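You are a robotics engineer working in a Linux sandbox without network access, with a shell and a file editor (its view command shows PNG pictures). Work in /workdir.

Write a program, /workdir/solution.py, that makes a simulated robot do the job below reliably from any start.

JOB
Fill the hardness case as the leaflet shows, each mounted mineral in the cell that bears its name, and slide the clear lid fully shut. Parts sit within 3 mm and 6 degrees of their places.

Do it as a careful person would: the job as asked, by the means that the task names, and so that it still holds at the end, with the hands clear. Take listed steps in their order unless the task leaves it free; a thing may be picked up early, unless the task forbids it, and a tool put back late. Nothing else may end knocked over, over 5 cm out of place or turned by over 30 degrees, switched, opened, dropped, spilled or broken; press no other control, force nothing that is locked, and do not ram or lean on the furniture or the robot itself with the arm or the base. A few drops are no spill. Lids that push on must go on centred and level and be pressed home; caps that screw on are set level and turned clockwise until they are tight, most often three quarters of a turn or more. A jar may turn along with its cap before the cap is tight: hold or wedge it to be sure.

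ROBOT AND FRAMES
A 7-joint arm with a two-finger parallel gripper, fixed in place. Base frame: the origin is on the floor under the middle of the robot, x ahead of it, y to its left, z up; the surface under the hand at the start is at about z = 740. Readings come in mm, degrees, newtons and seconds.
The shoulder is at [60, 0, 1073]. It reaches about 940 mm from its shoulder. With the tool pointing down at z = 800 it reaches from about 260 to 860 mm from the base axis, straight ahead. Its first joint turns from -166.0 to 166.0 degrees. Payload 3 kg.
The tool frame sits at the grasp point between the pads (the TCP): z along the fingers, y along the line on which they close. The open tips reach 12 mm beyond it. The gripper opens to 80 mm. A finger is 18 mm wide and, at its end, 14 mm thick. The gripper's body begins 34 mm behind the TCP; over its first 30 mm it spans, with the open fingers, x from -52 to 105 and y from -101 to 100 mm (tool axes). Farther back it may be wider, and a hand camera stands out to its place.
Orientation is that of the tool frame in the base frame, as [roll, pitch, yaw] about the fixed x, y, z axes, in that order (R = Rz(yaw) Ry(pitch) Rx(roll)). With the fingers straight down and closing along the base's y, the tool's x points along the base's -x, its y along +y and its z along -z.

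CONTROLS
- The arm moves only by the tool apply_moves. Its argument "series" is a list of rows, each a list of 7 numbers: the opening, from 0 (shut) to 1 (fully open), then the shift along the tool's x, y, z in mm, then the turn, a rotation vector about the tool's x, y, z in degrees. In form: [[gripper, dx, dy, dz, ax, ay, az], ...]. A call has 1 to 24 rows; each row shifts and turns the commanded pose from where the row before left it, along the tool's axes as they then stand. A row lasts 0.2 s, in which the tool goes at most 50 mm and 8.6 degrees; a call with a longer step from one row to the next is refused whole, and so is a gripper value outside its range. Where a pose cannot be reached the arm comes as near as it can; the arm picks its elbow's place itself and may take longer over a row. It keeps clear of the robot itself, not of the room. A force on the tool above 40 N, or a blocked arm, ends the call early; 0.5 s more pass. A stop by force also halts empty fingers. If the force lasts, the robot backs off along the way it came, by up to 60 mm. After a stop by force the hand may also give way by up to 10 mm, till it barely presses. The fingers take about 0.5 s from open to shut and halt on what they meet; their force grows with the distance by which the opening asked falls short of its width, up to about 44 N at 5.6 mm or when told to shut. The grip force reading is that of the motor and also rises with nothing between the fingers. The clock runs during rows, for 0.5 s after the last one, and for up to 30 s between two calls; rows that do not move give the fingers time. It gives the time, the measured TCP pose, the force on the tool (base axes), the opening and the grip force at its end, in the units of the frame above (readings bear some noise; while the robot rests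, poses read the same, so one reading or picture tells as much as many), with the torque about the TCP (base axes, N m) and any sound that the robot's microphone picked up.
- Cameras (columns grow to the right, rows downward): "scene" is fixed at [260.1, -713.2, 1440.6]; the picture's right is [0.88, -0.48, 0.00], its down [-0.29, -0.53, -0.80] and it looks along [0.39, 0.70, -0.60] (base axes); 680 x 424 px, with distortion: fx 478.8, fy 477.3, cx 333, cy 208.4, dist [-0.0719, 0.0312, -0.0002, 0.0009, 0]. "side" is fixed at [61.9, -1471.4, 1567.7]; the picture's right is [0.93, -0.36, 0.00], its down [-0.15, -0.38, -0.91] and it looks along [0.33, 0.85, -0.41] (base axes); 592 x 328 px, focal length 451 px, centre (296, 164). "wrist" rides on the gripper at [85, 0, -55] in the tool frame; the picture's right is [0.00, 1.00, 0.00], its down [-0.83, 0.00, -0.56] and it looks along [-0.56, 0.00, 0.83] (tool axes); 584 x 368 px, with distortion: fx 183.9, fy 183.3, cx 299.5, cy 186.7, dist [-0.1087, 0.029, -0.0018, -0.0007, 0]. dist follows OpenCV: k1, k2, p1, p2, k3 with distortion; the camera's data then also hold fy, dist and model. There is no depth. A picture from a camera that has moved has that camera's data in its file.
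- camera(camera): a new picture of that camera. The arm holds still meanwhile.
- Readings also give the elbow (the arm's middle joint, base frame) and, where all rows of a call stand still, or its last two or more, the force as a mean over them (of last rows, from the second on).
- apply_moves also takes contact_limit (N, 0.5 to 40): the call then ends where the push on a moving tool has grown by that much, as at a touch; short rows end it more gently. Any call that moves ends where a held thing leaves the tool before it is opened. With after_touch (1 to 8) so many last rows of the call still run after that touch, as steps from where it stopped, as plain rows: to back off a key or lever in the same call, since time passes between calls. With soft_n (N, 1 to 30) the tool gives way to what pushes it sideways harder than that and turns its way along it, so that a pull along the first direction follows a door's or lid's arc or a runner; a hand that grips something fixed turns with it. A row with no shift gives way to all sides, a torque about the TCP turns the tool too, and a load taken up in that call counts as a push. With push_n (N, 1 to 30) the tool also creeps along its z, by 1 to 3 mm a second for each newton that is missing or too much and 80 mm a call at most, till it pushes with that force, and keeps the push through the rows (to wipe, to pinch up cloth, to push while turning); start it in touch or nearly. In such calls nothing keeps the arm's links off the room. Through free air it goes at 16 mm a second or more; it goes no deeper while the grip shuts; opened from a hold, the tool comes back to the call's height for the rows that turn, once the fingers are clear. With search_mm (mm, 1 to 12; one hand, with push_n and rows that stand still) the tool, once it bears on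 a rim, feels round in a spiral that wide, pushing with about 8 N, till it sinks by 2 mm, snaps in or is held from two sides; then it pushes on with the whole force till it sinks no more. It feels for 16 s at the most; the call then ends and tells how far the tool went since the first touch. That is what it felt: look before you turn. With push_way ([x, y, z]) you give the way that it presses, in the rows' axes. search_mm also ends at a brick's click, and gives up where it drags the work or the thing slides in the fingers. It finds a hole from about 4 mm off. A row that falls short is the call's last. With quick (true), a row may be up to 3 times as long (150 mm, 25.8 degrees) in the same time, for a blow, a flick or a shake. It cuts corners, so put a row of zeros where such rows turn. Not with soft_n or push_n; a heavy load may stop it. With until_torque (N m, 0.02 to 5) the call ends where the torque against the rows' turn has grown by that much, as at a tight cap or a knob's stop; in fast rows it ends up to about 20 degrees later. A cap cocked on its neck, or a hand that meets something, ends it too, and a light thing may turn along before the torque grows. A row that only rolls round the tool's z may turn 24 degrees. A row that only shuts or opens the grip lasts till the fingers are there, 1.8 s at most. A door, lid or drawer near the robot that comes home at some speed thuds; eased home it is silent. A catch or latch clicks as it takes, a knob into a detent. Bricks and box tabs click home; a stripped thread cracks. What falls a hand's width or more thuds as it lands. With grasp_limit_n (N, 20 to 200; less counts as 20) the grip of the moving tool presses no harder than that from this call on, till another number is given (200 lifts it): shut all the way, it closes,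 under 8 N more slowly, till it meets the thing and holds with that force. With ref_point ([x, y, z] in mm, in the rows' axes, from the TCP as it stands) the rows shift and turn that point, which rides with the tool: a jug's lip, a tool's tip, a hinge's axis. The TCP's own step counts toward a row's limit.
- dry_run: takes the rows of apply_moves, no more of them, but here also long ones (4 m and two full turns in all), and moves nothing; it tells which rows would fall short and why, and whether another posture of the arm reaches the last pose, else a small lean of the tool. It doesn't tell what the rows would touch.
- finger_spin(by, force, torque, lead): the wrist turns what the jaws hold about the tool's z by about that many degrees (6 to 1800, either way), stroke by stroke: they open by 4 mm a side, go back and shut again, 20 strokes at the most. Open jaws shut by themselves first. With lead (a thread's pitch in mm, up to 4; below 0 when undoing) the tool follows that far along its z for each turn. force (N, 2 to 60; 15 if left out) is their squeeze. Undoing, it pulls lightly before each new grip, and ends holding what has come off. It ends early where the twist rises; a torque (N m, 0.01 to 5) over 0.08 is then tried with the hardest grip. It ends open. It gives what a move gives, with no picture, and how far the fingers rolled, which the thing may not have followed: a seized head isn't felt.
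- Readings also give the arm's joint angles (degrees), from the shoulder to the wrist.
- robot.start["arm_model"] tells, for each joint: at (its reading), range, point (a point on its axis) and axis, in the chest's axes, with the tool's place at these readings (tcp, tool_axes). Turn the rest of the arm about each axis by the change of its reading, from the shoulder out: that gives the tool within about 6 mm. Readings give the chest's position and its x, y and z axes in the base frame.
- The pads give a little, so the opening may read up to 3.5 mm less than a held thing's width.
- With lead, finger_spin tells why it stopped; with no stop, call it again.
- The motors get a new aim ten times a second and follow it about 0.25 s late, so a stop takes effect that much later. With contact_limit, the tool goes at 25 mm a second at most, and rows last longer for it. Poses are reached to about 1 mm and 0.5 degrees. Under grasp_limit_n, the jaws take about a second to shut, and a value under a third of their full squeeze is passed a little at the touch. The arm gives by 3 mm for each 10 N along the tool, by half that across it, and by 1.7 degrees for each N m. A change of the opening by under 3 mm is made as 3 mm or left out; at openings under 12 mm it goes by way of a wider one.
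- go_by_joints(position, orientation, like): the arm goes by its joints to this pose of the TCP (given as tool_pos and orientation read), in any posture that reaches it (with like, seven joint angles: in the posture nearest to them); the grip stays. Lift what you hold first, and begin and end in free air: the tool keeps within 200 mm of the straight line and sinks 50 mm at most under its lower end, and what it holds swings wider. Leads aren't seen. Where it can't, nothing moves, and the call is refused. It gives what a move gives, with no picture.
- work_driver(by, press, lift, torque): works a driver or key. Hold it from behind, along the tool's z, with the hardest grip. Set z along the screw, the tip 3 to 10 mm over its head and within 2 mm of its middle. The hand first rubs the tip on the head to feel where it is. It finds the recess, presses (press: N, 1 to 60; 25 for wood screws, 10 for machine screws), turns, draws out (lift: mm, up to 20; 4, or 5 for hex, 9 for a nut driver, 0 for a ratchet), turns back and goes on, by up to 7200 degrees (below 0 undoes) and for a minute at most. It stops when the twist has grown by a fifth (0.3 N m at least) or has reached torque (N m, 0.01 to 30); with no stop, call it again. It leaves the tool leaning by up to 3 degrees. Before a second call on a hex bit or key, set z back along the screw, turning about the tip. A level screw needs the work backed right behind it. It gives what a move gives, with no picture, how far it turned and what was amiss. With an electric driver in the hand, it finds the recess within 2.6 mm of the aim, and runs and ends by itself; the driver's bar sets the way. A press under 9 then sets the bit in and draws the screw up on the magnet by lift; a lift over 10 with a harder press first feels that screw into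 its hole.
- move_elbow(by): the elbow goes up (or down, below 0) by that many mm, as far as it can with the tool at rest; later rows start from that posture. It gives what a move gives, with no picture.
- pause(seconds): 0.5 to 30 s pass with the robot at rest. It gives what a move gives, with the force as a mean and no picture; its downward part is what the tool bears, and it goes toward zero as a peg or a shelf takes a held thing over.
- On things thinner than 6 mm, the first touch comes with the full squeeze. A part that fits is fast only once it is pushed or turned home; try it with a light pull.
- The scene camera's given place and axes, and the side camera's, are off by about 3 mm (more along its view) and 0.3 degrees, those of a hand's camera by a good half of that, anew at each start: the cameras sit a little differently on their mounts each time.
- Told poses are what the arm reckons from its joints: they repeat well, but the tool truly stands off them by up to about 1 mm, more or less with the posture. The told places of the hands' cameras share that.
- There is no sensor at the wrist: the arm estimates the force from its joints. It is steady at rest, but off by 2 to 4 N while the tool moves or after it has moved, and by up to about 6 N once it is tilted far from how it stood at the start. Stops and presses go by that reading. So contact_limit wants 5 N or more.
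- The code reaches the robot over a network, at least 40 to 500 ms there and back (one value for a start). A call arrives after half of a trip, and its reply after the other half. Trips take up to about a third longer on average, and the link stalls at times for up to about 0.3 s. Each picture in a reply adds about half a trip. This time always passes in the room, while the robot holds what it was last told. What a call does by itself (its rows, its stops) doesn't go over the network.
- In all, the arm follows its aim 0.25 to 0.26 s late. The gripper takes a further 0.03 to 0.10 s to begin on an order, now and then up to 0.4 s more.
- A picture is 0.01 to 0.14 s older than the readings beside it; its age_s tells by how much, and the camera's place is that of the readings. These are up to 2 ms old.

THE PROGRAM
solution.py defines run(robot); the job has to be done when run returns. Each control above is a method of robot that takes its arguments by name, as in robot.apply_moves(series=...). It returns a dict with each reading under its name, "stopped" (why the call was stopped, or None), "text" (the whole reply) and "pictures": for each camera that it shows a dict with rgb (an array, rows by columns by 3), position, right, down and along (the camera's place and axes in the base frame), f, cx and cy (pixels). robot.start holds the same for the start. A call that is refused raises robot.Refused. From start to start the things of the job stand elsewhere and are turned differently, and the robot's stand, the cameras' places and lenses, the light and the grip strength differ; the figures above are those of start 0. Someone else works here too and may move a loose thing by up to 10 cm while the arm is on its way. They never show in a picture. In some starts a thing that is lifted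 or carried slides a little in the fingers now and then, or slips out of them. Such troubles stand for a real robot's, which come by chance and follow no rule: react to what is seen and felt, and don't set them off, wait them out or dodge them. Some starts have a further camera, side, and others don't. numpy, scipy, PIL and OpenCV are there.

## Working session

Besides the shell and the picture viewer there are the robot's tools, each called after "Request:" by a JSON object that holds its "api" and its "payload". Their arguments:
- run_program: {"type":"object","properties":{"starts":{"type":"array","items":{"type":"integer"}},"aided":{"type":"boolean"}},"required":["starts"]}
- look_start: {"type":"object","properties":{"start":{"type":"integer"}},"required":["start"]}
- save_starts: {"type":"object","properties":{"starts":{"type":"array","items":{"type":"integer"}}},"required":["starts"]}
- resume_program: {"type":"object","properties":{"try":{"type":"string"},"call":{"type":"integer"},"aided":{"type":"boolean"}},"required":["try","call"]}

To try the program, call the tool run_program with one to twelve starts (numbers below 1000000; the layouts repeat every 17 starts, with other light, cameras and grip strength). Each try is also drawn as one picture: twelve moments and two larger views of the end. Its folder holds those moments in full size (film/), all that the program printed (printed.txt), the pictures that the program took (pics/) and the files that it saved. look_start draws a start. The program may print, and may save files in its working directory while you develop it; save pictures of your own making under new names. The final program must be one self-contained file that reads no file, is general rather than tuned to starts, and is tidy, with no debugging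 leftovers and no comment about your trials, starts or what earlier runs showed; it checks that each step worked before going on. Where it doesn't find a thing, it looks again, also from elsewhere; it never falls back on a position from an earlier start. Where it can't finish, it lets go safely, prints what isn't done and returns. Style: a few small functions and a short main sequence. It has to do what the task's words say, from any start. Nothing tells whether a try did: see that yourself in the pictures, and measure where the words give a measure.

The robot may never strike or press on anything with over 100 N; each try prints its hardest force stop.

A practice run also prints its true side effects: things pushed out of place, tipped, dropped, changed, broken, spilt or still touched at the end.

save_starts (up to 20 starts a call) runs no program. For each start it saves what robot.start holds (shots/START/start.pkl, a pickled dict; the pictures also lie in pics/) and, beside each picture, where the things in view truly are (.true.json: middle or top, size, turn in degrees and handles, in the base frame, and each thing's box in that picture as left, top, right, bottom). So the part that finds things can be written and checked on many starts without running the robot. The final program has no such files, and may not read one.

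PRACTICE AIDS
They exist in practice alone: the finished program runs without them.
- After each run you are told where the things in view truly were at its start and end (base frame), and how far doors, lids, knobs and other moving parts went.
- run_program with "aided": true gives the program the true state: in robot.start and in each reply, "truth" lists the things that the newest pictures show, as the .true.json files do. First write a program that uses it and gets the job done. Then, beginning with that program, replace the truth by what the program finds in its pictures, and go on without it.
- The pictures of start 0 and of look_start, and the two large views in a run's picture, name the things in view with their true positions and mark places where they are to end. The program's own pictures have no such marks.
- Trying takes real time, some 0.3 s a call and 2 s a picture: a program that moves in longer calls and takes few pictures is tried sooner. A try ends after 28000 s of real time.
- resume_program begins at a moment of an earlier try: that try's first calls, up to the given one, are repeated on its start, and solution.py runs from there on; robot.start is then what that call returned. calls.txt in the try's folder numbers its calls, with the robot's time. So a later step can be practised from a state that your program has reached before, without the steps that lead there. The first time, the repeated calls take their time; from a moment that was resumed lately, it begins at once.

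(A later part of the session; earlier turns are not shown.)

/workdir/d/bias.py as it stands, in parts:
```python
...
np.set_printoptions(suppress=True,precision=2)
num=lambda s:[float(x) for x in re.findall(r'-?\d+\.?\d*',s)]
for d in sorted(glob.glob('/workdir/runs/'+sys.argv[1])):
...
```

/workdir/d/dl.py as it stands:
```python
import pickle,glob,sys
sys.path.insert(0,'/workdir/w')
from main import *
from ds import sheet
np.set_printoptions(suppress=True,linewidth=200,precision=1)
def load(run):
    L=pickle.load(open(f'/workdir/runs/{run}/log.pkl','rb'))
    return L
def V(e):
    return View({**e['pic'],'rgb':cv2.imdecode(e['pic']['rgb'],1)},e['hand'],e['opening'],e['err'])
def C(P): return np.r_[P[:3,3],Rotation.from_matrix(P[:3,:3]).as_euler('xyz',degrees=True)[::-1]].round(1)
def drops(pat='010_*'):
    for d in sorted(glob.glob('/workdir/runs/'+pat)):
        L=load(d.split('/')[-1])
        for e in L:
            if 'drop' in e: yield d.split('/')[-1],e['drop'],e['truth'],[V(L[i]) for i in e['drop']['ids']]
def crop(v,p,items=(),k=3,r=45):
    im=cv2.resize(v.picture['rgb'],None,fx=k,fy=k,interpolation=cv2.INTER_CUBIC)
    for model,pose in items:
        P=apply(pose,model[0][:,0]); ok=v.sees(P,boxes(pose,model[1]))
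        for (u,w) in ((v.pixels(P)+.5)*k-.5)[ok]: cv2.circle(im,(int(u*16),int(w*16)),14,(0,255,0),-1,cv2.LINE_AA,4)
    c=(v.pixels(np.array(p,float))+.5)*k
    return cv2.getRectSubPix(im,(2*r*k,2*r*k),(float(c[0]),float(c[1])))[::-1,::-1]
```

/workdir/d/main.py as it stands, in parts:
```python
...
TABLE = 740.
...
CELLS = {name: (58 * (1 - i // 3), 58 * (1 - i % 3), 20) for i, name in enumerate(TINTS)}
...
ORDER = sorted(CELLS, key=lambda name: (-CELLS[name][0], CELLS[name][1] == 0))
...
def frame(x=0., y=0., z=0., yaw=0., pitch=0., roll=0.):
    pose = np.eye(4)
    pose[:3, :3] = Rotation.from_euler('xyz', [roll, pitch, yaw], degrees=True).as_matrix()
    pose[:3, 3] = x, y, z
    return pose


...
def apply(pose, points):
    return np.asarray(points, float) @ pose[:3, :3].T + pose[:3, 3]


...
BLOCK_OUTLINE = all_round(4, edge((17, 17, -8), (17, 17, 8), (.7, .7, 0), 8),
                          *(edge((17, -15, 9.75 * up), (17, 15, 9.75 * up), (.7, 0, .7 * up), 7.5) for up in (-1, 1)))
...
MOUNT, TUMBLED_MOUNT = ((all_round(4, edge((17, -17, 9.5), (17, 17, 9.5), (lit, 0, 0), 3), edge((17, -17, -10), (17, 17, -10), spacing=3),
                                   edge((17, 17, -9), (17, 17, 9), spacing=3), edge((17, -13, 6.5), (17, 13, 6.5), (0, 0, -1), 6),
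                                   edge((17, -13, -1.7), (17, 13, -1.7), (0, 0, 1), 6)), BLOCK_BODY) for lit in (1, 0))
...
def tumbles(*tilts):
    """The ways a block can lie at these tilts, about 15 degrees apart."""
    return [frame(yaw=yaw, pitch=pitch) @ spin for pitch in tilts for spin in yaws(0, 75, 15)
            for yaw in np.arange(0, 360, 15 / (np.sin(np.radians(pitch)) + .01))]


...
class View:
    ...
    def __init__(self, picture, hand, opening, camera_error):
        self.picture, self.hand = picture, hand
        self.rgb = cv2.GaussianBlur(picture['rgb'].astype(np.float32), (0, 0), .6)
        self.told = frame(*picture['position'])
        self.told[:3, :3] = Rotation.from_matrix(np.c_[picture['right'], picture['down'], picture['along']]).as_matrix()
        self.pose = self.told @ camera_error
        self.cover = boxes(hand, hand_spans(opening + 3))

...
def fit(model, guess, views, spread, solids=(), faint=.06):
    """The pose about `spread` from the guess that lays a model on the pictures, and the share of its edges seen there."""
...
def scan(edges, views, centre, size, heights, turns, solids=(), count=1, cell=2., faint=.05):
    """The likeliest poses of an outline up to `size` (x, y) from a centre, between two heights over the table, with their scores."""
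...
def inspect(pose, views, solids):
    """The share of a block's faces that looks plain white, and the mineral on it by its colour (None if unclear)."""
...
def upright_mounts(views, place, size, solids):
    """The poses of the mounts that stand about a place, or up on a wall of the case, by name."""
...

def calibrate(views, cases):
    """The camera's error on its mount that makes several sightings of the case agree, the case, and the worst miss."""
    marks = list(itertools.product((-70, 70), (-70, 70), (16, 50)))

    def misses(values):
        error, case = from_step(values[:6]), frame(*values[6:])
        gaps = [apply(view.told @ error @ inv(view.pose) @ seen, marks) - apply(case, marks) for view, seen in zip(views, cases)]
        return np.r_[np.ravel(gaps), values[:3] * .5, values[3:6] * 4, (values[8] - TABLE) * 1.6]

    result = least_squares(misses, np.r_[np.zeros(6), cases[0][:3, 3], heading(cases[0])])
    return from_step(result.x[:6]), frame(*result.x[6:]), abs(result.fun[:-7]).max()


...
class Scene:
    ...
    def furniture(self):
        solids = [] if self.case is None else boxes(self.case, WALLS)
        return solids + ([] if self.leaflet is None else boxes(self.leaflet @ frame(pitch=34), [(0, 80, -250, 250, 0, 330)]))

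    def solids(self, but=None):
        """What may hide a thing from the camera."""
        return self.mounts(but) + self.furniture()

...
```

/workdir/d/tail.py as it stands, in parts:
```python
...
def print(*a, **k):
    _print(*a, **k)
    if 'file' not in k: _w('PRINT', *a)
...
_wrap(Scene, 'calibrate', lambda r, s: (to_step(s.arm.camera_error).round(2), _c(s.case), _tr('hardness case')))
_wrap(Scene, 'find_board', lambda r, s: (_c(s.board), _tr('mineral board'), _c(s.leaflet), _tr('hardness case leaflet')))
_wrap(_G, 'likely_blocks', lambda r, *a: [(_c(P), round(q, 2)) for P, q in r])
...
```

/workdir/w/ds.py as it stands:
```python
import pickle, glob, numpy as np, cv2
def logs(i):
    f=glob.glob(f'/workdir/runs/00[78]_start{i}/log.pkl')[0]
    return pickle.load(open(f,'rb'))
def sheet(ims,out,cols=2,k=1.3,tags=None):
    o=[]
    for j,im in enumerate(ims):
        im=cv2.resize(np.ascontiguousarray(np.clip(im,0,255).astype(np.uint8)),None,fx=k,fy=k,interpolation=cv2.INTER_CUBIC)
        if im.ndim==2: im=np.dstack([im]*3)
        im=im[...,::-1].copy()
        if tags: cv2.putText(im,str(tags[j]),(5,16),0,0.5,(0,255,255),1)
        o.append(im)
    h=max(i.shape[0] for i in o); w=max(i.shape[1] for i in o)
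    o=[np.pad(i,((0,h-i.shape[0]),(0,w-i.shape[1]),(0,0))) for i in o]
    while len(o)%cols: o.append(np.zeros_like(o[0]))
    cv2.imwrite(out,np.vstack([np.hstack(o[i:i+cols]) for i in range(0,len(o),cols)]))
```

```bash
cd /workdir/d; cat s9.py; echo ----; cat s10.py; echo ----; cat s8.py; echo; grep -c . ../runs/015*/dev.txt; python - <<'E'
import pickle,glob
for d in sorted(glob.glob('/workdir/runs/01[035]*')):
    try: L=pickle.load(open(d+'/log.pkl','rb'))
    except Exception as e: print(d,e); continue
    import numpy as np
    c=[tuple(e['truth']['hardness case']['centre'][:2])+(e['truth']['hardness case']['yaw'],) for e in L if 'truth' in e and 'hardness case' in e['truth']]
    c=np.array(c); j=np.linalg.norm(np.diff(c[:,:2],axis=0),axis=1)
    l=np.array([e['truth']['sliding lid']['centre'][:2] for e in L if 'truth' in e and 'sliding lid' in e['truth']]); k=np.linalg.norm(np.diff(l,axis=0),axis=1)
    print(d[-11:],len(L),'case jumps',[(i,round(x)) for i,x in enumerate(j) if x>3],'lid',[(i,round(x)) for i,x in enumerate(k) if x>3][:2])
E
```

```text
from dl import *; import time,cProfile,pstats
for k,(run,d,T,vs) in enumerate(drops('010_start3')):
    if d['name']!='fluorite': continue
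    sol=boxes(d['case'],WALLS)
    known=[frame(*m['centre'])@frame(z=-7 if m['tilt']<20 else 0) for n,m in T.items() if n[:7]=='mounted' and n[8:]!=d['name']]
    cProfile.run("likeliest_block(vs,d['at'],150,sol,known)",'/tmp/p'); pstats.Stats('/tmp/p').sort_stats('cumtime').print_stats(14)
----
from dl import *; import time
want={('3','calcite'),('10','apatite'),('5','talc'),('6','gypsum')}
rows=[]
for k,(run,d,T,vs) in enumerate(drops()):
    sol=boxes(d['case'],WALLS); t=T['mounted '+d['name']]
    if (run[9:],d['name']) in want:
        print(run,t['centre'],t['foot_top_z'],t['yaw'])
        for g,s in scan(BLOCK_TOP,vs,d['at'],(150,150),(61,76),yaws(0,80,10),sol,3,3): print('  ',C(g),s)
        P=frame(*t['centre'][:2],t['foot_top_z'][0]+10,t['yaw'])
        for m in (MOUNT,TUMBLED_MOUNT):
            Q,s=fit(m,P,vs,(4,4,6,6,6,6),sol); print('   true',C(Q),s,inspect(Q,vs,sol))
        rows.append(np.hstack([crop(v,P[:3,3],[(MOUNT,Q)],3,40) for v in vs]))
cv2.imwrite('/workdir/pics/f1.png',np.vstack(rows)[...,::-1])
----
from dl import *; import time
part=int(sys.argv[1])
for k,(run,d,T,vs) in enumerate(drops()):
    if k%2!=part: continue
    t=T['mounted '+d['name']]; lf=T['hardness case leaflet']
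    sol=boxes(d['case'],WALLS)+boxes(frame(z=TABLE), [(0, 2000, -2000, 2000, -100, 0)])+boxes(frame(*lf['centre'][:2],740,lf['yaw']+90)@frame(-92,pitch=34),[(0, 80, -250, 250, 0, 330)]); t0=time.time()
    known=[frame(*m['centre'],m['yaw'])@frame(z=-7 if m['tilt']<20 else 0) for n,m in T.items() if n[:7]=='mounted' and n[8:]!=d['name']]
    up=upright_mounts(vs,d['at'],150,sol)
    bad=[(n,round(norm(P[:2,3]-T['mounted '+n]['centre'][:2])),T['mounted '+n]['tilt']) for n,P in up.items() if norm(P[:2,3]-T['mounted '+n]['centre'][:2])>3 or T['mounted '+n]['tilt']>7]
    out=f"{run[9:]} {d['name']} {d['kind']} tilt {t['tilt']} dist {norm(d['at'][:2,3]-t['centre'][:2]):.0f} up {d['name'] in up} {bad or ''}"
    if d['name'] not in up:
        Q,q,nm=likeliest_block(vs,d['at'],150,sol+[b for P in known for b in boxes(P,MOUNT_ROOM)])
        m=norm(apply(Q,(0,0,7))-t['centre'])
        out+=f" -> {tilt(Q):.0f} miss {m:.0f} q {q:.2f} {nm} {time.time()-t0:.0f}s"+('  <<<<< '+str(C(inv(d['case'])@Q)) if m>4 else '')
    print(out,flush=True)

../runs/015_start18/dev.txt:1043
../runs/015_start27/dev.txt:513
../runs/015_start28/dev.txt:1462
../runs/015_start29/dev.txt:643
../runs/015_start30/dev.txt:998
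../runs/015_start31/dev.txt:788
010_start10 49 case jumps [] lid []
/010_start3 57 case jumps [] lid []
/010_start4 53 case jumps [] lid []
/010_start5 45 case jumps [] lid []
/010_start6 53 case jumps [] lid []
/010_start7 49 case jumps [] lid []
/010_start8 57 case jumps [] lid []
/010_start9 49 case jumps [] lid []
013_start18 71 case jumps [] lid []
013_start20 88 case jumps [] lid [(78, 97), (79, 24)]
013_start21 129 case jumps [] lid [(118, 103), (119, 23)]
013_start22 102 case jumps [] lid [(91, 95), (92, 22)]
013_start23 100 case jumps [] lid [(89, 153), (90, 21)]
013_start24 79 case jumps [] lid [(69, 166), (70, 22)]
013_start25 80 case jumps [] lid [(70, 105), (71, 22)]
013_start26 98 case jumps [] lid [(87, 82), (88, 23)]
015_start18 530 case jumps [] lid []
015_start27 214 case jumps [] lid []
015_start28 617 case jumps [] lid []
015_start29 223 case jumps [] lid [(213, 138), (214, 22)]
015_start30 848 case jumps [] lid []
015_start31 267 case jumps [] lid [(257, 156), (258, 22)]
```

```bash
cd /workdir/d; grep -h "PRINT" ../runs/01[035]*/dev.txt | sed 's/^ *[0-9.]* //; s/row [0-9]*/row N/; s/\(talc\|gypsum\|calcite\|fluorite\|apatite\|orthoclase\|quartz\|topaz\|corundum\)/X/g' | sort | uniq -c | sort -rn; cat > s11.py <<'E'
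# collect search episodes: groups of 4 look_round views taken in find_mount
from dl import *
import re
out=[]
for d in sorted(glob.glob('/workdir/runs/01[35]*')):
    run=d.split('/')[-1]; L=load(run); i=0; n=0
    while i<len(L):
        st=L[i].get('stack',[])
        if 'look_round' in st and ('find_mount' in st or 'survey' in st) and i>20:
            n+=1; i+=4
        else: i+=1
    print(run,n,set(tuple(e['stack']) for e in L if 'look_round' in e['stack']))
E
python s11.py; grep -n "likely_blocks\|INJECT\|plan_grip" ../runs/015_start27/dev.txt | cut -c1-260 | head -60
```

```text
     29 PRINT Trying again: the fingers have no room at the X
     26 PRINT Trying again: injected
     18 PRINT Trying again: stopped in row N: the held thing left the tool; the commanded pose is now the measured one
      9 PRINT Trying again: a pose is out of reach
      9 PRINT Done: all nine minerals sit in their cells and the lid is shut.
      7 PRINT Trying again: the fingers met something on the way to the X
      2 PRINT Trying again: the X is not where it was
      2 PRINT Trying again: the X does not go into its cell
      2 PRINT Not done: the X could not be seated. Minerals not in their cells: X, X, X, X. The lid is not shut.
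      1 PRINT Trying again: the fingers missed the X
      1 PRINT Not done: the X could not be seated. Minerals not in their cells: X, X. The lid is not shut.
      1 PRINT Not done: the X could not be seated. Minerals not in their cells: X, X, X, X, X, X, X, X. The lid is not shut.
      1 PRINT Not done: the X could not be seated. Minerals not in their cells: X, X, X, X, X, X, X, X, X. The lid is not shut.
013_start18 8 {('find_mounts', 'g', 'survey', 'look_round', 'look'), ('find_mount', 'g', 'survey', 'look_round', 'look')}
013_start20 1 {('find_mounts', 'g', 'survey', 'look_round', 'look'), ('find_mount', 'g', 'survey', 'look_round', 'look')}
013_start21 7 {('find_mounts', 'g', 'survey', 'look_round', 'look'), ('find_mount', 'g', 'survey', 'look_round', 'look')}
013_start22 2 {('find_mounts', 'g', 'survey', 'look_round', 'look'), ('find_mount', 'g', 'survey', 'look_round', 'look')}
013_start23 2 {('find_mounts', 'g', 'survey', 'look_round', 'look'), ('find_mount', 'g', 'survey', 'look_round', 'look')}
013_start24 0 {('find_mounts', 'g', 'survey', 'look_round', 'look')}
013_start25 0 {('find_mounts', 'g', 'survey', 'look_round', 'look')}
013_start26 3 {('find_mounts', 'g', 'survey', 'look_round', 'look'), ('find_mount', 'g', 'survey', 'look_round', 'look')}
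015_start18 108 {('find_mounts', 'g', 'survey', 'look_round', 'look'), ('find_mount', 'g', 'survey', 'look_round', 'look')}
015_start27 30 {('find_mounts', 'g', 'survey', 'look_round', 'look'), ('find_mount', 'g', 'survey', 'look_round', 'look')}
015_start28 141 {('find_mounts', 'g', 'survey', 'look_round', 'look'), ('find_mount', 'g', 'survey', 'look_round', 'look')}
015_start29 28 {('find_mounts', 'g', 'survey', 'look_round', 'look'), ('find_mount', 'g', 'survey', 'look_round', 'look')}
015_start30 186 {('find_mounts', 'g', 'survey', 'look_round', 'look'), ('find_mount', 'g', 'survey', 'look_round', 'look')}
015_start31 24 {('find_mounts', 'g', 'survey', 'look_round', 'look'), ('find_mount', 'g', 'survey', 'look_round', 'look')}
25:  40.5 plan_grip talc (array([780.2, 202.1, 770.6,  26.4,   0. ,   0. ]), array([-0.,  0., 12.,  0.,  0.,  0.])) 7.6 ([778.0, 202.0], [749.0, 787.0], 116.0, 0)
45:  66.9 plan_grip talc (array([728.9, 212. , 771.1, 114.9,   0. ,   0. ]), array([ 0., -0., 12., 90.,  0.,  0.])) 8.0 ([727.0, 212.0], [749.0, 787.0], 115.0, 0)
63: 100.6 plan_grip calcite (array([576.2, 167.2, 770.7,  89.5,   0. ,   0. ]), array([ 0.,  0., 12., 90.,  0.,  0.])) 7.7 ([575.0, 167.0], [749.0, 782.0], -90.0, 0)
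93: 143.9 plan_grip gypsum (array([745.2, 340.6, 761.7,  83.7,   0. ,   0. ]), array([ 0.,  0., 12., -0.,  0.,  0.])) 9.7 ([744.0, 339.0], [740.0, 774.0], -97.0, 0)
97: 159.3 INJECT gypsum [ 60.6 126.   25.7] 44
113: 177.1 likely_blocks (array([731. ,  45.4, 760.4, -76.7,  45.7,  10.3]), np.float64(0.44)) (array([625.9, -27.8, 758.9,   6. ,  -8.7,  -0.6]), np.float64(0.33)) (array([ 678.6, -110.9,  778.5, -113.1,   52.7,  -26. ]), np.float64(0.27))
121: 204.7 likely_blocks (array([730.9,  45.1, 760.7, -76.9,  44.8,  10. ]), np.float64(0.56))
122: 204.7 plan_grip gypsum (array([729.3,  46.8, 772.5,  94.9,   8.7,  -7.2]), array([ -9.7,  -0. ,   7.1, 180. ,  54. ,   0. ])) 3.7 ([730.0, 41.0], [740.0, 792.0], -173.0, 44)
141: 234.2 likely_blocks (array([ 874.4,  -16.8,  774.4,   14.1,   39.2, -147.8]), np.float64(0.32)) (array([ 679.3, -101.7,  784.5,  -51.5,   61.9,   38.3]), np.float64(0.32)) (array([734. ,  41.5, 762. ,  11. ,  -6.6,   7.3]), np.float64(0.31))
149: 261.6 likely_blocks (array([876.3, -39.3, 756.1,  74.9,  31.3,  69.4]), np.float64(0.24))
157: 279.9 likely_blocks (array([ 683.3,  -88.5,  760.2, -179. ,   32.8,   35. ]), np.float64(0.29))
165: 298.3 likely_blocks (array([732.9,  42.6, 759.6, -80.6,  35.2,   5.7]), np.float64(0.45))
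166: 298.3 plan_grip gypsum (array([731.6,  45.1, 771.3,  95.1,  12.6,  -4.8]), array([ -8.9,  -0. ,   8. , 180. ,  48. ,   0. ])) 5.3 ([731.0, 39.0], [739.0, 789.0], -174.0, 36)
182: 336.8 plan_grip gypsum (array([509.3, 130.5, 761.6,  17. ,   0. ,   0. ]), array([ 0., -0., 12.,  0.,  0.,  0.])) 9.6 ([508.0, 130.0], [740.0, 774.0], 107.0, 0)
200: 373.4 plan_grip fluorite (array([779.5,  96.2, 771. , 100.7,   0. ,   0. ]), array([ 0.,  0., 12., 90.,  0.,  0.])) 7.9 ([778.0, 96.0], [749.0, 784.0], 11.0, 0)
204: 385.3 INJECT fluorite [ 86.3 159.2  27.6] 5
220: 404.9 plan_grip fluorite (array([757.1,  72.4, 772.2,  72.6,   0. ,   0. ]), array([ 0.,  0., 12., -0.,  0.,  0.])) 9.2 ([756.0, 73.0], [749.0, 787.0], -17.0, 5)
238: 439.8 plan_grip orthoclase (array([600.5, 102.8, 770.9,  95.6,   0. ,   0. ]), array([ 0.,  0., 12., 90.,  0.,  0.])) 7.9 ([600.0, 103.0], [749.0, 782.0], -85.0, 0)
292: 505.5 plan_grip apatite (array([715.6, 270.8, 771.3,  71. ,   0. ,   0. ]), array([ 0.,  0., 12., -0.,  0.,  0.])) 8.3 ([714.0, 270.0], [749.0, 784.0], 71.0, 0)
296: 520.3 INJECT apatite [29.1 53.9 44.7] 54
309: 537.9 likely_blocks (array([ 812.7, -170.9,  785.1,    2.3,   38.1, -175.9]), np.float64(0.71)) (array([ 826.2, -188.9,  773.3,   20.3,   35.6, -164.8]), np.float64(0.67)) (array([697.8, -33.4, 781.3,  15. ,  52.7,  15. ]), np.float64(0.6))
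314: 569.2 likely_blocks (array([ 811.9, -147.6,  757.1, -167. ,   21.3,   49.8]), np.float64(0.23))
319: 588.0 likely_blocks (array([ 841.4, -183.2,  768.4,  -11.7,   48.9,  174.1]), np.float64(0.24))
324: 606.1 likely_blocks (array([697.4, -33.7, 780.7,  14.3,  54.5,  14. ]), np.float64(0.58))
325: 606.1 plan_grip apatite (array([700.3, -35.3, 792.9,   7.7,  31. ,   9.5]), array([ -8.5,  -0. ,   9.3,  -0. , -24. ,   0. ])) 4.0 ([702.0, -34.0], [759.0, 812.0], 15.0, 54)
341: 636.4 likely_blocks (array([700.1, -31.5, 784.5,  25.5,  44.8,  53.4]), np.float64(0.68)) (array([ 814.7, -167.9,  789. ,   73.9,   10.4,   41.1]), np.float64(0.52)) (array([ 835.9, -177.5,  768.5,   -1.7,   42.1, -178.2]), np.float64(0.5))
346: 667.1 likely_blocks (array([700. , -31.6, 784.7,  25.5,  44.6,  53.5]), np.float64(0.63))
347: 667.1 plan_grip apatite (array([703.1, -37. , 795. ,  -4.5,  18.6,  25.2]), array([ -6.9,   2.5,   9.5,  -0. , -36. , -12. ])) 0.9 ([704.0, -36.0], [758.0, 817.0], 26.0, 66)
363: 697.9 likely_blocks (array([698.4, -28.3, 786.1,  56.9,  27.1,  77.9]), np.float64(0.64)) (array([ 822.2, -177.3,  767.5,   74.4,   10.8,   43.3]), np.float64(0.56)) (array([ 844.3, -176.9,  751.2,    1.8,   31. ,    6.4]), np.float64(0.4))
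368: 725.5 likely_blocks (array([698.1, -28.4, 786.1,  57.2,  27.2,  78.6]), np.float64(0.68))
369: 725.5 plan_grip apatite (array([700. , -25.4, 798.2, -41.5,  16.5, -16.5]), array([ -2.5,  12.2,   2.4, -90. , -60. ,  12. ])) 1.3 ([703.0, -31.0], [762.0, 814.0], 57.0, 79)
384: 760.1 likely_blocks (array([695.8, -32.1, 781.5,  63.3,  44.7,  53.9]), np.float64(0.59)) (array([ 823.2, -168.9,  766.4,   71.2,   13.7, -137.4]), np.float64(0.58)) (array([ 850.3, -174. ,  756.1,   -2.3,   41.6,    1.3]), np.float64(0.48))
389: 790.0 likely_blocks (array([695.9, -32.2, 781.5,  62.7,  44.5,  53.6]), np.float64(0.58))
390: 790.0 plan_grip apatite (array([695.2, -38.7, 794.4,  32.7,  18.6,  25.2]), array([-13.4,   2.5,   4.8,  -0. , -36. , -12. ])) 1.0 ([701.0, -32.0], [755.0, 814.0], 63.0, 66)
406: 819.8 likely_blocks (array([695.2, -32.3, 782.3,  70. ,  31.2,  58.3]), np.float64(0.62)) (array([ 817.7, -170.4,  783.5,   15.1,   39.2, -167.6]), np.float64(0.59)) (array([ 838.7, -174.5,  759.7,    1.1,   46.9,    0.1]), np.float64(0.52))
411: 849.5 likely_blocks (array([695.3, -32.2, 782.5,  70. ,  31.1,  58.1]), np.float64(0.62))
412: 849.5 plan_grip apatite (array([700.2, -28.7, 796.8, -35.4,  23.8, -22.3]), array([ -3.1,  10.8,  10.7, -90. , -30. ,  12. ])) -1.4 ([700.0, -32.0], [757.0, 815.0], 70.0, 63)
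425: 874.2 likely_blocks (array([695.2, -32.1, 782.1,  70.2,  30.9,  58.6]), np.float64(0.65)) (array([ 823.7, -178.1,  778.2,   47.8,   28.1, -148.8]), np.float64(0.59)) (array([ 845.1, -176.4,  754.3,    1.6,   42.2,    1.1]), np.float64(0.45))
430: 906.5 likely_blocks (array([695.3, -32.3, 782.6,  70.1,  30.6,  58. ]), np.float64(0.65))
431: 906.5 plan_grip apatite (array([695.5, -26.3, 798.5, -31.5,  18.8, -20.5]), array([ -3.1,  15.1,   7.2, -90. , -36. ,  12. ])) -0.9 ([700.0, -32.0], [757.0, 815.0], 70.0, 63)
447: 938.1 likely_blocks (array([ 821.5, -173.1,  780.6,   39.4,   32.3, -153.1]), np.float64(0.6)) (array([696.5, -35.9, 780.5,  51.8,  57.2,  45.2]), np.float64(0.6)) (array([ 839. , -173.8,  758.8,   -4.1,   48. ,   -4.1]), np.float64(0.56))
452: 969.5 likely_blocks (array([ 849.3, -174.8,  764.2,  -20.4,   60.5,  -12.2]), np.float64(0.23))
457: 988.4 likely_blocks (array([696.2, -35.8, 780.2,  52.6,  56.9,  46.3]), np.float64(0.57))
458: 988.4 plan_grip apatite (array([700.5, -38.3, 791.1,  18.6,  16.3,  18.2]), array([ -8.9,   1.3,   8. ,  -0. , -48. ,  -6. ])) 1.3 ([701.0, -36.0], [756.0, 811.0], 53.0, 68)
474:1018.6 likely_blocks (array([ 815.9, -168.4,  783.2,   79.7,    6.1,   46.5]), np.float64(0.59)) (array([695.5, -33. , 781.7,  69.6,  33.4,  58.9]), np.float64(0.58)) (array([ 830. , -185.9,  771.7,    3.1,   40.2, -175.1]), np.float64(0.57))
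479:1048.9 likely_blocks (array([ 828.5, -140.1,  771.7, -179.3,   34.8, -149.8]), np.float64(0.26))
484:1067.8 likely_blocks (array([695.6, -33. , 781.9,  69.6,  33.5,  58.7]), np.float64(0.63))
485:1067.8 plan_grip apatite (array([702.6, -30.4, 794.9, -33.4,  18.7, -23.7]), array([ -3.1,   8.6,  11.9, -90. , -36. ,  12. ])) -2.0 ([701.0, -33.0], [756.0, 814.0], 70.0, 64)
498:1092.6 likely_blocks (array([695.4, -33. , 781.9,  69.5,  33.5,  58.8]), np.float64(0.58)) (array([ 835.6, -188.3,  762.8,   12.5,   41.1, -168.4]), np.float64(0.4)) (array([687.2, -88.5, 763.4,   1.5,  -9.1,  -0.2]), np.float64(0.33))
503:1123.3 likely_blocks (array([695.6, -33.1, 782. ,  69.4,  33.5,  58.3]), np.float64(0.62))
504:1123.3 plan_grip apatite (array([702.6, -30.5, 795. , -33.4,  18.5, -23.6]), array([ -3.1,   8.6,  11.9, -90. , -36. ,  12. ])) -1.6 ([701.0, -33.0], [756.0, 814.0], 70.0, 64)
```

```bash
cd /workdir/d; sed -n 322,400p ../runs/015_start27/dev.txt | grep -v "^          " | grep -v "^$" | cut -c1-240; sed -n 120,136p ../runs/015_start27/dev.txt | cut -c1-240
```

```text
 606.1 likely_blocks (array([697.4, -33.7, 780.7,  14.3,  54.5,  14. ]), np.float64(0.58))
 606.1 plan_grip apatite (array([700.3, -35.3, 792.9,   7.7,  31. ,   9.5]), array([ -8.5,  -0. ,   9.3,  -0. , -24. ,   0. ])) 4.0 ([702.0, -34.0], [759.0, 812.0], 15.0, 54)
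 613.5    fit pick None [118] [697.2 -33.6 782.4  14.7  53.4  15.1] d [-1.5  0.4  0.7  0.7 -1.   0.5] 0.81
 614.6    stop 371 stopped in row 10: the force on the tool changed by as much  [700.5, -35.5, 802.4] [0.8, 2.0, 0.0] 40.2
 617.3    move 371 False [699.9 -35.4 794.6   7.7  29.9  10.3] miss [ 0.6 -0.1  7.8] [0.8, 2.0, 0.0]
 617.3 PRINT Trying again: the fingers met something on the way to the apatite
 622.2    fit <genexpr> CASE [119] [674.5 -88.3 740.2   1.6  -0.2  -0.2] d [ 0.1  0.5  0.2 -0.2 -0.2 -1.4] 0.70
 622.2    fit <genexpr> CASE [119] [ 674.2 -115.4  742.4    1.4    0.5   -0.6] d [-2.1  3.5  2.4 -0.6  0.5 -1.6] 0.53
 622.2    fit <genexpr> CASE [119] [ 676.2 -146.7  740.6    1.6   -0.3   -0.4] d [-0.3  0.1  0.6 -0.4 -0.3 -1.4] 0.45
 622.2    fit <genexpr> CASE [119] [675.6 -65.3 736.6   1.5  -1.3  -0.8] d [ 2.9 -4.7 -3.4 -0.8 -1.3 -1.5] 0.50
 622.2    fit <genexpr> CASE [119] [673.3 -29.7 739.5   1.2  -0.4  -0.6] d [ 0.9  1.  -0.5 -0.6 -0.4 -1.8] 0.42
 624.4    fit track_case CASE [120] [674.3 -88.8 740.4   1.7  -0.2  -0.1] d [-0.3 -0.5  0.1  0.1 -0.   0. ] 0.76
 624.4 find_case [674.3 -88.8 740.4   1.7   0.    0. ] ([673.0, -89.0], [740.0, 803.0], -88.0, 0)
 636.4 survey 
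 636.4 likely_blocks (array([700.1, -31.5, 784.5,  25.5,  44.8,  53.4]), np.float64(0.68)) (array([ 814.7, -167.9,  789. ,   73.9,   10.4,   41.1]), np.float64(0.52)) (array([ 835.9, -177.5,  768.5,   -1.7,   42.1, -178.2]), np.float64(0.5)
 667.1 survey 
 667.1 likely_blocks (array([700. , -31.6, 784.7,  25.5,  44.6,  53.5]), np.float64(0.63))
 667.1 plan_grip apatite (array([703.1, -37. , 795. ,  -4.5,  18.6,  25.2]), array([ -6.9,   2.5,   9.5,  -0. , -36. , -12. ])) 0.9 ([704.0, -36.0], [758.0, 817.0], 26.0, 66)
 675.7    fit pick None [129] [699.7 -31.6 785.3  25.2  44.1  54.8] d [-0.6  0.3 -0.   1.5 -0.5  0.3] 0.74
 676.8    stop 399 stopped in row 10: the force on the tool changed by as much  [703.9, -39.2, 809.3] [0.1, 2.0, -0.5] 40.0
 679.3    move 399 False [702.6 -37.2 795.5  -5.3  18.6  26.3] miss [ 1.3 -2.  13.8] [0.1, 2.0, -0.5]
 679.3 PRINT Trying again: the fingers met something on the way to the apatite
 684.5    fit <genexpr> CASE [130] [674.5 -88.2 740.5   1.7  -0.2   0.1] d [ 0.2  0.6  0.5  0.1 -0.3 -1.3] 0.68
 684.5    fit <genexpr> CASE [130] [ 675.6 -119.   740.1    1.8   -0.4    0.4] d [-0.7 -0.2  0.1  0.4 -0.4 -1.2] 0.50
 684.5    fit <genexpr> CASE [130] [ 674.8 -147.   743.9    1.8    0.8   -0.7] d [-1.5 -0.2  3.9 -0.7  0.8 -1.2] 0.49
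 684.5    fit <genexpr> CASE [130] [673.3 -60.4 741.    1.9  -0.1   0.3] d [ 1.1  0.4  1.   0.2 -0.1 -1.1] 0.43
 684.5    fit <genexpr> CASE [130] [673.  -37.9 740.9   1.5  -0.3   0.2] d [-1.3  2.9  0.9  0.2 -0.3  1.5] 0.39
 686.6    fit track_case CASE [131] [674.4 -88.5 740.5   1.7  -0.2   0.1] d [-0.1 -0.3  0.1 -0.   0.  -0.1] 0.75
 686.6 find_case [674.4 -88.5 740.5   1.7   0.    0. ] ([673.0, -88.0], [740.0, 803.0], -88.0, 0)
 697.9 survey 
 697.9 likely_blocks (array([698.4, -28.3, 786.1,  56.9,  27.1,  77.9]), np.float64(0.64)) (array([ 822.2, -177.3,  767.5,   74.4,   10.8,   43.3]), np.float64(0.56)) (array([ 844.3, -176.9,  751.2,    1.8,   31. ,    6.4]), np.float64(0.4)
 725.5 survey 
 725.5 likely_blocks (array([698.1, -28.4, 786.1,  57.2,  27.2,  78.6]), np.float64(0.68))
 725.5 plan_grip apatite (array([700. , -25.4, 798.2, -41.5,  16.5, -16.5]), array([ -2.5,  12.2,   2.4, -90. , -60. ,  12. ])) 1.3 ([703.0, -31.0], [762.0, 814.0], 57.0, 79)
 735.0    fit pick None [140] [697.7 -28.  786.7  55.7  27.4  77.8] d [-0.3  0.7 -0.4 -0.1 -1.3 -0.4] 0.69
 738.7    move 428 True [699.4 -25.  798.9 -42.7  15.7 -16.5] miss [ 0.1 -0.8 -0.2] [-0.6, 2.6, 0.3]
 739.7 PRINT Trying again: the fingers missed the apatite
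 746.1    fit <genexpr> CASE [141] [674.4 -88.2 740.3   1.6  -0.2  -0.2] d [ 0.   0.3  0.3 -0.2 -0.2  1.6] 0.68
 746.1    fit <genexpr> CASE [141] [ 674.7 -147.1  743.9    1.8    0.6   -0.9] d [-1.7 -0.5  3.9 -0.9  0.7 -1.2] 0.47
 746.1    fit <genexpr> CASE [141] [ 675.8 -111.9  738.9    1.6   -0.7    0.3] d [ 1.4  2.6 -1.1  0.3 -0.7  1.6] 0.52
 746.1    fit <genexpr> CASE [141] [673.9 -69.9 740.2   1.6  -0.2  -0.2] d [-0.5 -5.4  0.2 -0.2 -0.2  1.6] 0.52
 746.1    fit <genexpr> CASE [141] [673.1 -30.1 739.7   1.   -0.4  -0.8] d [-1.3 -1.6 -0.3 -0.8 -0.4  1. ] 0.42
 748.4    fit track_case CASE [142] [674.4 -88.3 740.5   1.7  -0.2  -0.1] d [-0.  -0.1  0.2  0.1  0.   0. ] 0.75
 748.4 find_case [674.4 -88.3 740.5   1.7   0.    0. ] ([673.0, -88.0], [740.0, 803.0], -88.0, 0)
 760.1 survey 
 760.1 likely_blocks (array([695.8, -32.1, 781.5,  63.3,  44.7,  53.9]), np.float64(0.59)) (array([ 823.2, -168.9,  766.4,   71.2,   13.7, -137.4]), np.float64(0.58)) (array([ 850.3, -174. ,  756.1,   -2.3,   41.6,    1.3]), np.float64(0.48
 790.0 survey 
 790.0 likely_blocks (array([695.9, -32.2, 781.5,  62.7,  44.5,  53.6]), np.float64(0.58))
 790.0 plan_grip apatite (array([695.2, -38.7, 794.4,  32.7,  18.6,  25.2]), array([-13.4,   2.5,   4.8,  -0. , -36. , -12. ])) 1.0 ([701.0, -32.0], [755.0, 814.0], 63.0, 66)
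 797.5    fit pick None [151] [695.4 -32.1 782.3  63.1  44.7  55.2] d [-0.7  0.6 -0.2  1.4  0.3  0. ] 0.78
 798.7    stop 457 stopped in row 9: the force on the tool changed by as much a [696.0, -39.0, 811.5] [-1.9, 0.4, -0.1] 39.8
 801.1    move 457 False [694.8 -38.7 795.1  32.3  19.3  26.2] miss [ 1.2 -0.3 16.4] [-1.9, 0.4, -0.1]
 801.1 PRINT Trying again: the fingers met something on the way to the apatite
 806.5    fit <genexpr> CASE [152] [674.3 -88.4 740.5   1.7  -0.2  -0.1] d [-0.1 -0.   0.5 -0.1 -0.2  1.7] 0.68
 806.5    fit <genexpr> CASE [152] [ 674.2 -106.9  741.8    1.5    0.2   -0.6] d [-0.2  3.4  1.8 -0.6  0.2  1.5] 0.53
 806.5    fit <genexpr> CASE [152] [675.2 -65.5 737.4   1.6  -1.2  -0.3] d [ 0.8 -5.1 -2.6 -0.3 -1.2  1.6] 0.51
 806.5    fit <genexpr> CASE [152] [ 676.5 -135.9  738.6    1.5   -0.9    0.1] d [ 0.2  0.4 -1.4  0.1 -0.9 -1.5] 0.48
 806.5    fit <genexpr> CASE [152] [672.8 -29.8 740.2   1.3  -0.2  -0.4] d [-1.6  0.5  0.2 -0.4 -0.2  1.3] 0.42
 808.6    fit track_case CASE [153] [674.3 -88.5 740.3   1.7  -0.2   0. ] d [ 0.  -0.1 -0.2  0.1 -0.   0. ] 0.77
          fluorite [779.4  96.1 759.3  11.1   0.    0. ] ([778.0, 96.0], [749.0, 784.0], 11.0, 0)
 204.7 likely_blocks (array([730.9,  45.1, 760.7, -76.9,  44.8,  10. ]), np.float64(0.56))
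 204.7 plan_grip gypsum (array([729.3,  46.8, 772.5,  94.9,   8.7,  -7.2]), array([ -9.7,  -0. ,   7.1, 180. ,  54. ,   0. ])) 3.7 ([730.0, 41.0], [740.0, 792.0], -173.0, 44)
 209.5    fit pick None [45] [731.4  45.  761.4 -75.5  45.1  10.8] d [-0.3  0.6  0.5 -0.2  0.5  0.9] 0.60
 210.6    stop 135 stopped in row 13: the force on the tool changed by as much  [730.9, 47.4, 792.0] [-0.5, 0.2, 0.4] 40.0
 213.7    move 135 False [729.7  46.6 773.2  95.7   8.3  -7.7] miss [ 1.2  0.8 18.8] [-0.5, 0.2, 0.4]
 213.7 PRINT Trying again: the fingers met something on the way to the gypsum
 221.0    fit <genexpr> CASE [46] [674.6 -88.2 740.4   1.7  -0.2  -0.1] d [ 0.2  0.6  0.4 -0.1 -0.2 -1.3] 0.72
 221.0    fit <genexpr> CASE [46] [673.9 -69.6 740.6   1.9  -0.1   0.1] d [-0.5 -0.7  0.6  0.1 -0.1 -1.1] 0.56
 221.0    fit <genexpr> CASE [46] [672.7 -48.  741.4   1.2   0.4  -1.2] d [ 0.4  0.8  1.4 -1.2  0.5 -1.8] 0.49
 221.0    fit <genexpr> CASE [46] [ 676.2 -111.9  738.6    1.6   -0.8    0.3] d [-0.   3.  -1.4  0.3 -0.8 -1.4] 0.55
 221.0    fit <genexpr> CASE [46] [ 676.5 -133.8  739.1    1.5   -0.7    0. ] d [ 0.3  3.  -0.9  0.  -0.7 -1.5] 0.50
 223.1    fit track_case CASE [47] [674.2 -88.7 740.3   1.7  -0.2  -0. ] d [-0.3 -0.5 -0.2  0.1 -0.1 -0.1] 0.79
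 223.1 find_case [674.2 -88.7 740.3   1.7   0.    0. ] ([673.0, -89.0], [740.0, 803.0], -88.0, 0)
 234.2 survey 
          quartz [542.8 339.1 749.6  18.2   0.    0. ] ([542.0, 338.0], [740.0, 774.0], -73.0, 0)
          apatite [715.6 270.8 759.3  71.    0.    0. ] ([714.0, 270.0], [749.0, 784.0], 71.0, 0)
```

```bash
cd /workdir/d; cat > s12.py <<'E'
from dl import *
L=load('015_start27')
import re
txt=open('/workdir/runs/015_start27/dev.txt').read()
ids=[int(m) for m in re.findall(r'fit pick None \[(\d+)\]',txt)]
print(ids)
rows=[]
for i in ids[2:5]:
    t=L[i]['truth']['mounted apatite']
    rows.append(np.hstack([crop(V(L[j]),t['centre'],[],4,45) for j in (i-4,i-3,i-2,i)]))
cv2.imwrite('/workdir/pics/f1.png',np.vstack(rows)[...,::-1])
E
python s12.py
```

```text
[45, 64, 118, 129, 140, 151, 172, 187]
```

View /workdir/pics/f1.png

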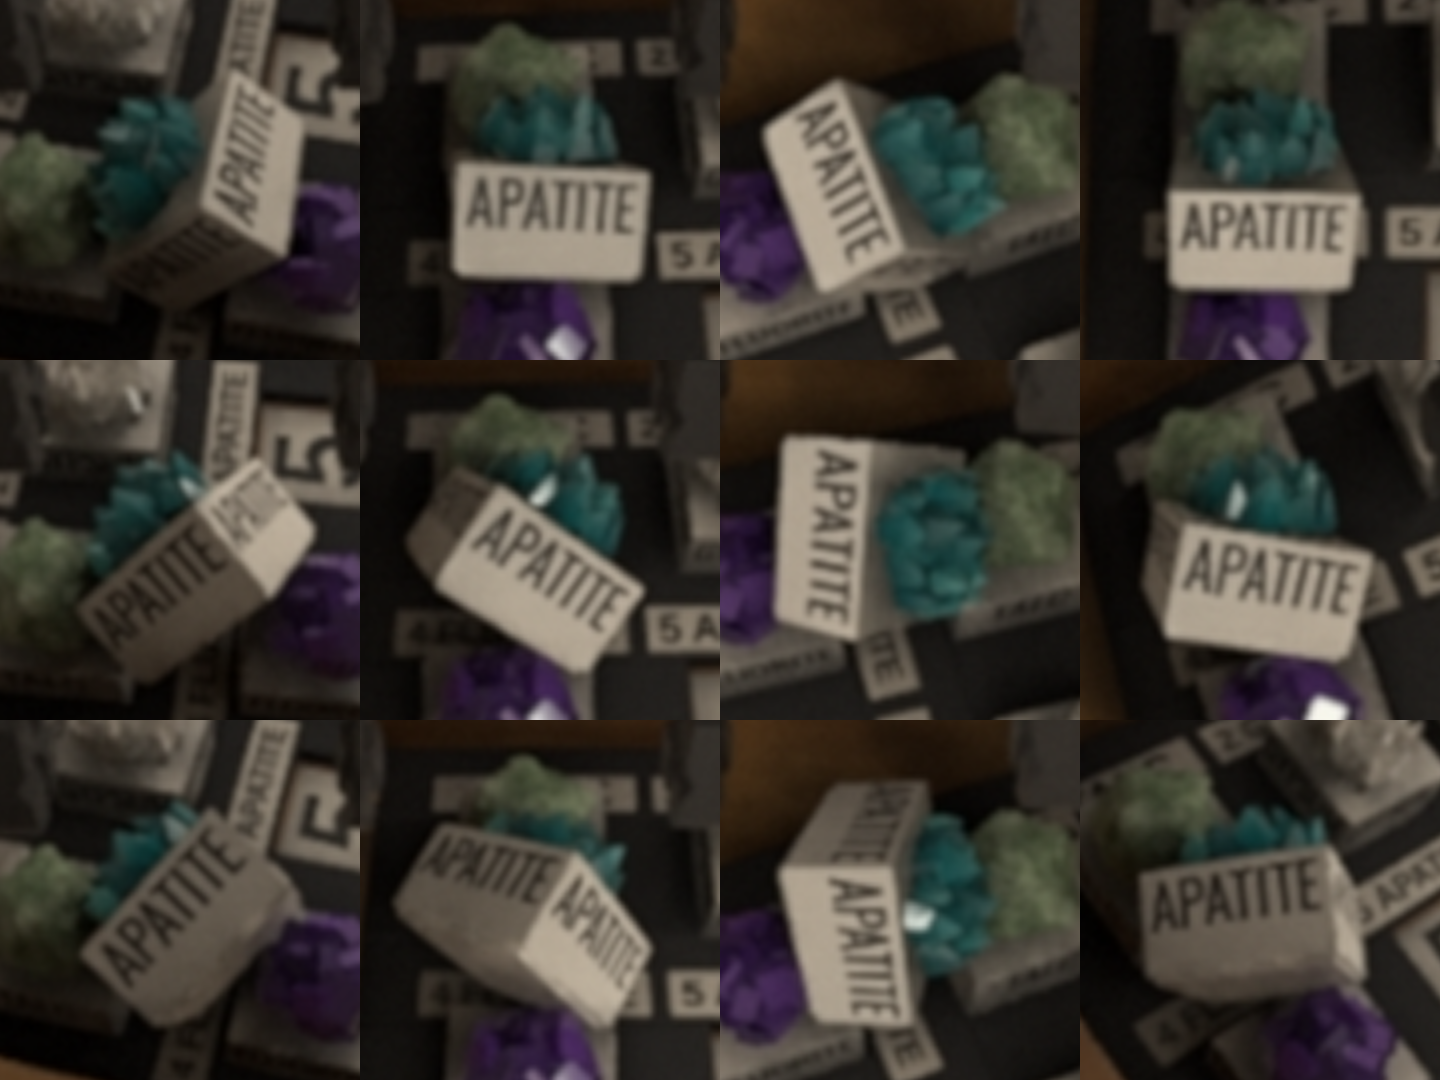

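```bash
cd /workdir/d; cp main.py main_v2.py; cat > s11.py <<'E'
# collect search episodes: groups of 4 look_round views taken in find_mount
from dl import *
import re
out=[]
def num(s): return [float(x) for x in re.findall(r'-?\d+\.?\d*',s)]
for d in sorted(glob.glob('/workdir/runs/01[35]*')):
    run=d.split('/')[-1]; L=load(run); i=0; seen={}
    txt=open(d+'/dev.txt').read()
    case=frame(*num(re.search(r'find_case (\[.*?\])',txt[txt.index('calibrate'):] if 'find_case' in txt[txt.index('calibrate'):] else txt).group(1)))
    m=re.search(r'find_board (\[.*?\]) \(?.*?(?:None|\)) (\[.*?\])',txt); board,leaf=frame(*num(m.group(1))),frame(*num(m.group(2)))
    while i<len(L):
        st=L[i].get('stack',[])
        if 'look_round' in st and 'find_mount' in st:
            g=L[i:i+4]; i+=4; T=g[-1]['truth']
            pos={n:apply(inv(case),T['mounted '+n]['centre']) for n in ORDER if 'mounted '+n in T}
            seated=[n for n in pos if norm(pos[n][:2]-CELLS[n][:2])<4 and T['mounted '+n]['tilt']<4]
            name=next((n for n in ORDER if n not in seated),None)
            if name is None or name not in pos: continue
            cams=np.array([e['pic']['position'] for e in g]); h=np.median(cams[:,2])-TABLE
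            hh=165 if h<180 else 190
            place=np.median([c[:2]+.45*hh*e['hand'][:2,0]/norm(e['hand'][:2,0]) for c,e in zip(cams,g)],0)
            t=T['mounted '+name]; dist=norm(place-t['centre'][:2])
            key=(name,tuple(np.round(np.array(t['centre'])/4)),round(t['tilt']/8),hh,dist<(35 if hh==165 else 150),tuple(np.round(place/60)) if hh==165 and dist>35 else 0)
            if key in seen: continue
            seen[key]=1
            out.append(dict(run=run,name=name,height=hh,place=frame(*place,TABLE),dist=dist,T=T,seated=seated,case=case,board=board,leaflet=leaf,views=g))
        else: i+=1
    print(run,len(seen))
for run,d,T,vs in drops():
    L=load(run); lf=T['hardness case leaflet']; b=T['mineral board'] if 'mineral board' in T else None
    t=T['mounted '+d['name']]
    out.append(dict(run=run,name=d['name'],height=190,place=d['at'],dist=norm(d['at'][:2,3]-t['centre'][:2]),T=T,seated=[],case=d['case'],board=None,
        leaflet=frame(*lf['centre'][:2],740,lf['yaw']+90)@frame(-92),views=[L[i] for i in d['ids']]))
pickle.dump(out,open('eps.pkl','wb'))
import collections
print(len(out),collections.Counter((e['height'],e['dist']<(35 if e['height']==165 else 150)) for e in out))
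E
OMP_NUM_THREADS=1 python s11.py; grep -m1 find_board ../runs/015_start27/dev.txt
```

```text
013_start18 1
013_start20 1
013_start21 7
013_start22 2
013_start23 2
013_start24 0
013_start25 0
013_start26 3
015_start18 48
015_start27 22
015_start28 34
015_start29 23
015_start30 44
015_start31 20
268 Counter({(190, np.True_): 135, (165, np.False_): 93, (165, np.True_): 34, (190, np.False_): 6})
  28.8    fit find_board BOARD [8, 9] [680.8 176.9 740.   -1.1  -0.   -0. ] d [ 0.1  0.8 -0.  -0.  -0.   0.9] 0.73
```

```bash
cd /workdir/d; cat > s13.py <<'E'
from dl import *; import time
E=pickle.load(open('eps.pkl','rb'))
def scene_of(e):
    s=Scene(None); s.case,s.board,s.leaflet=e['case'],e['board'],e['leaflet']; s.seated=set(e['seated'])
    for n,m in e['T'].items():
        if n[:7]=='mounted' and n[8:]!=e['name'] and n[8:] not in s.seated:
            s.loose[n[8:]]=frame(*m['centre'],m['yaw'])@frame(z=-7 if m['tilt']<20 else 0)
    return s
if __name__=='__main__':
  part=int(sys.argv[1]); R={}
  for k,e in enumerate(E):
    if k%2!=part: continue
    s=scene_of(e); vs=[V(x) for x in e['views']]; size=150 if e['height']==190 else 30
    up=upright_mounts(vs,e['place'],size,s.furniture())
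    found=[]; solids=s.solids()
    if e['name'] not in up or e['T']['mounted '+e['name']]['tilt']>7:
      for tilts in ((0,), (15, 30), (45, 60), (75, 90)):
        guesses = scan(BLOCK_OUTLINE, vs, e['place'], (size, size), (10, 52), tumbles(*tilts), solids, 1 + size // 40, 3)
        for (guess, sc), flip, drop in itertools.product(guesses, (0, 180), (0, 7)):
            pose, _ = fit(TUMBLED_MOUNT, frame(z=-drop) @ guess @ frame(roll=flip), vs, (5, 5, 5, 14, 14, 14), solids)
            pose, support = fit(TUMBLED_MOUNT, pose, vs, (3, 3, 3, 8, 8, 8), solids)
            found.append((pose, support, *inspect(pose, vs, solids), sc))
    R[k]=(up,found)
  pickle.dump(R,open(f'c{part}.pkl','wb'))
E
export OMP_NUM_THREADS=1 OPENBLAS_NUM_THREADS=1; (time python s13.py 0) > o0 2>&1 & (time python s13.py 1) > o1 2>&1; wait; cat o0 o1
```

```text
Still running in the background as job /tmp/bash_jobs.1000/da233f04230a (pid 5579).
```

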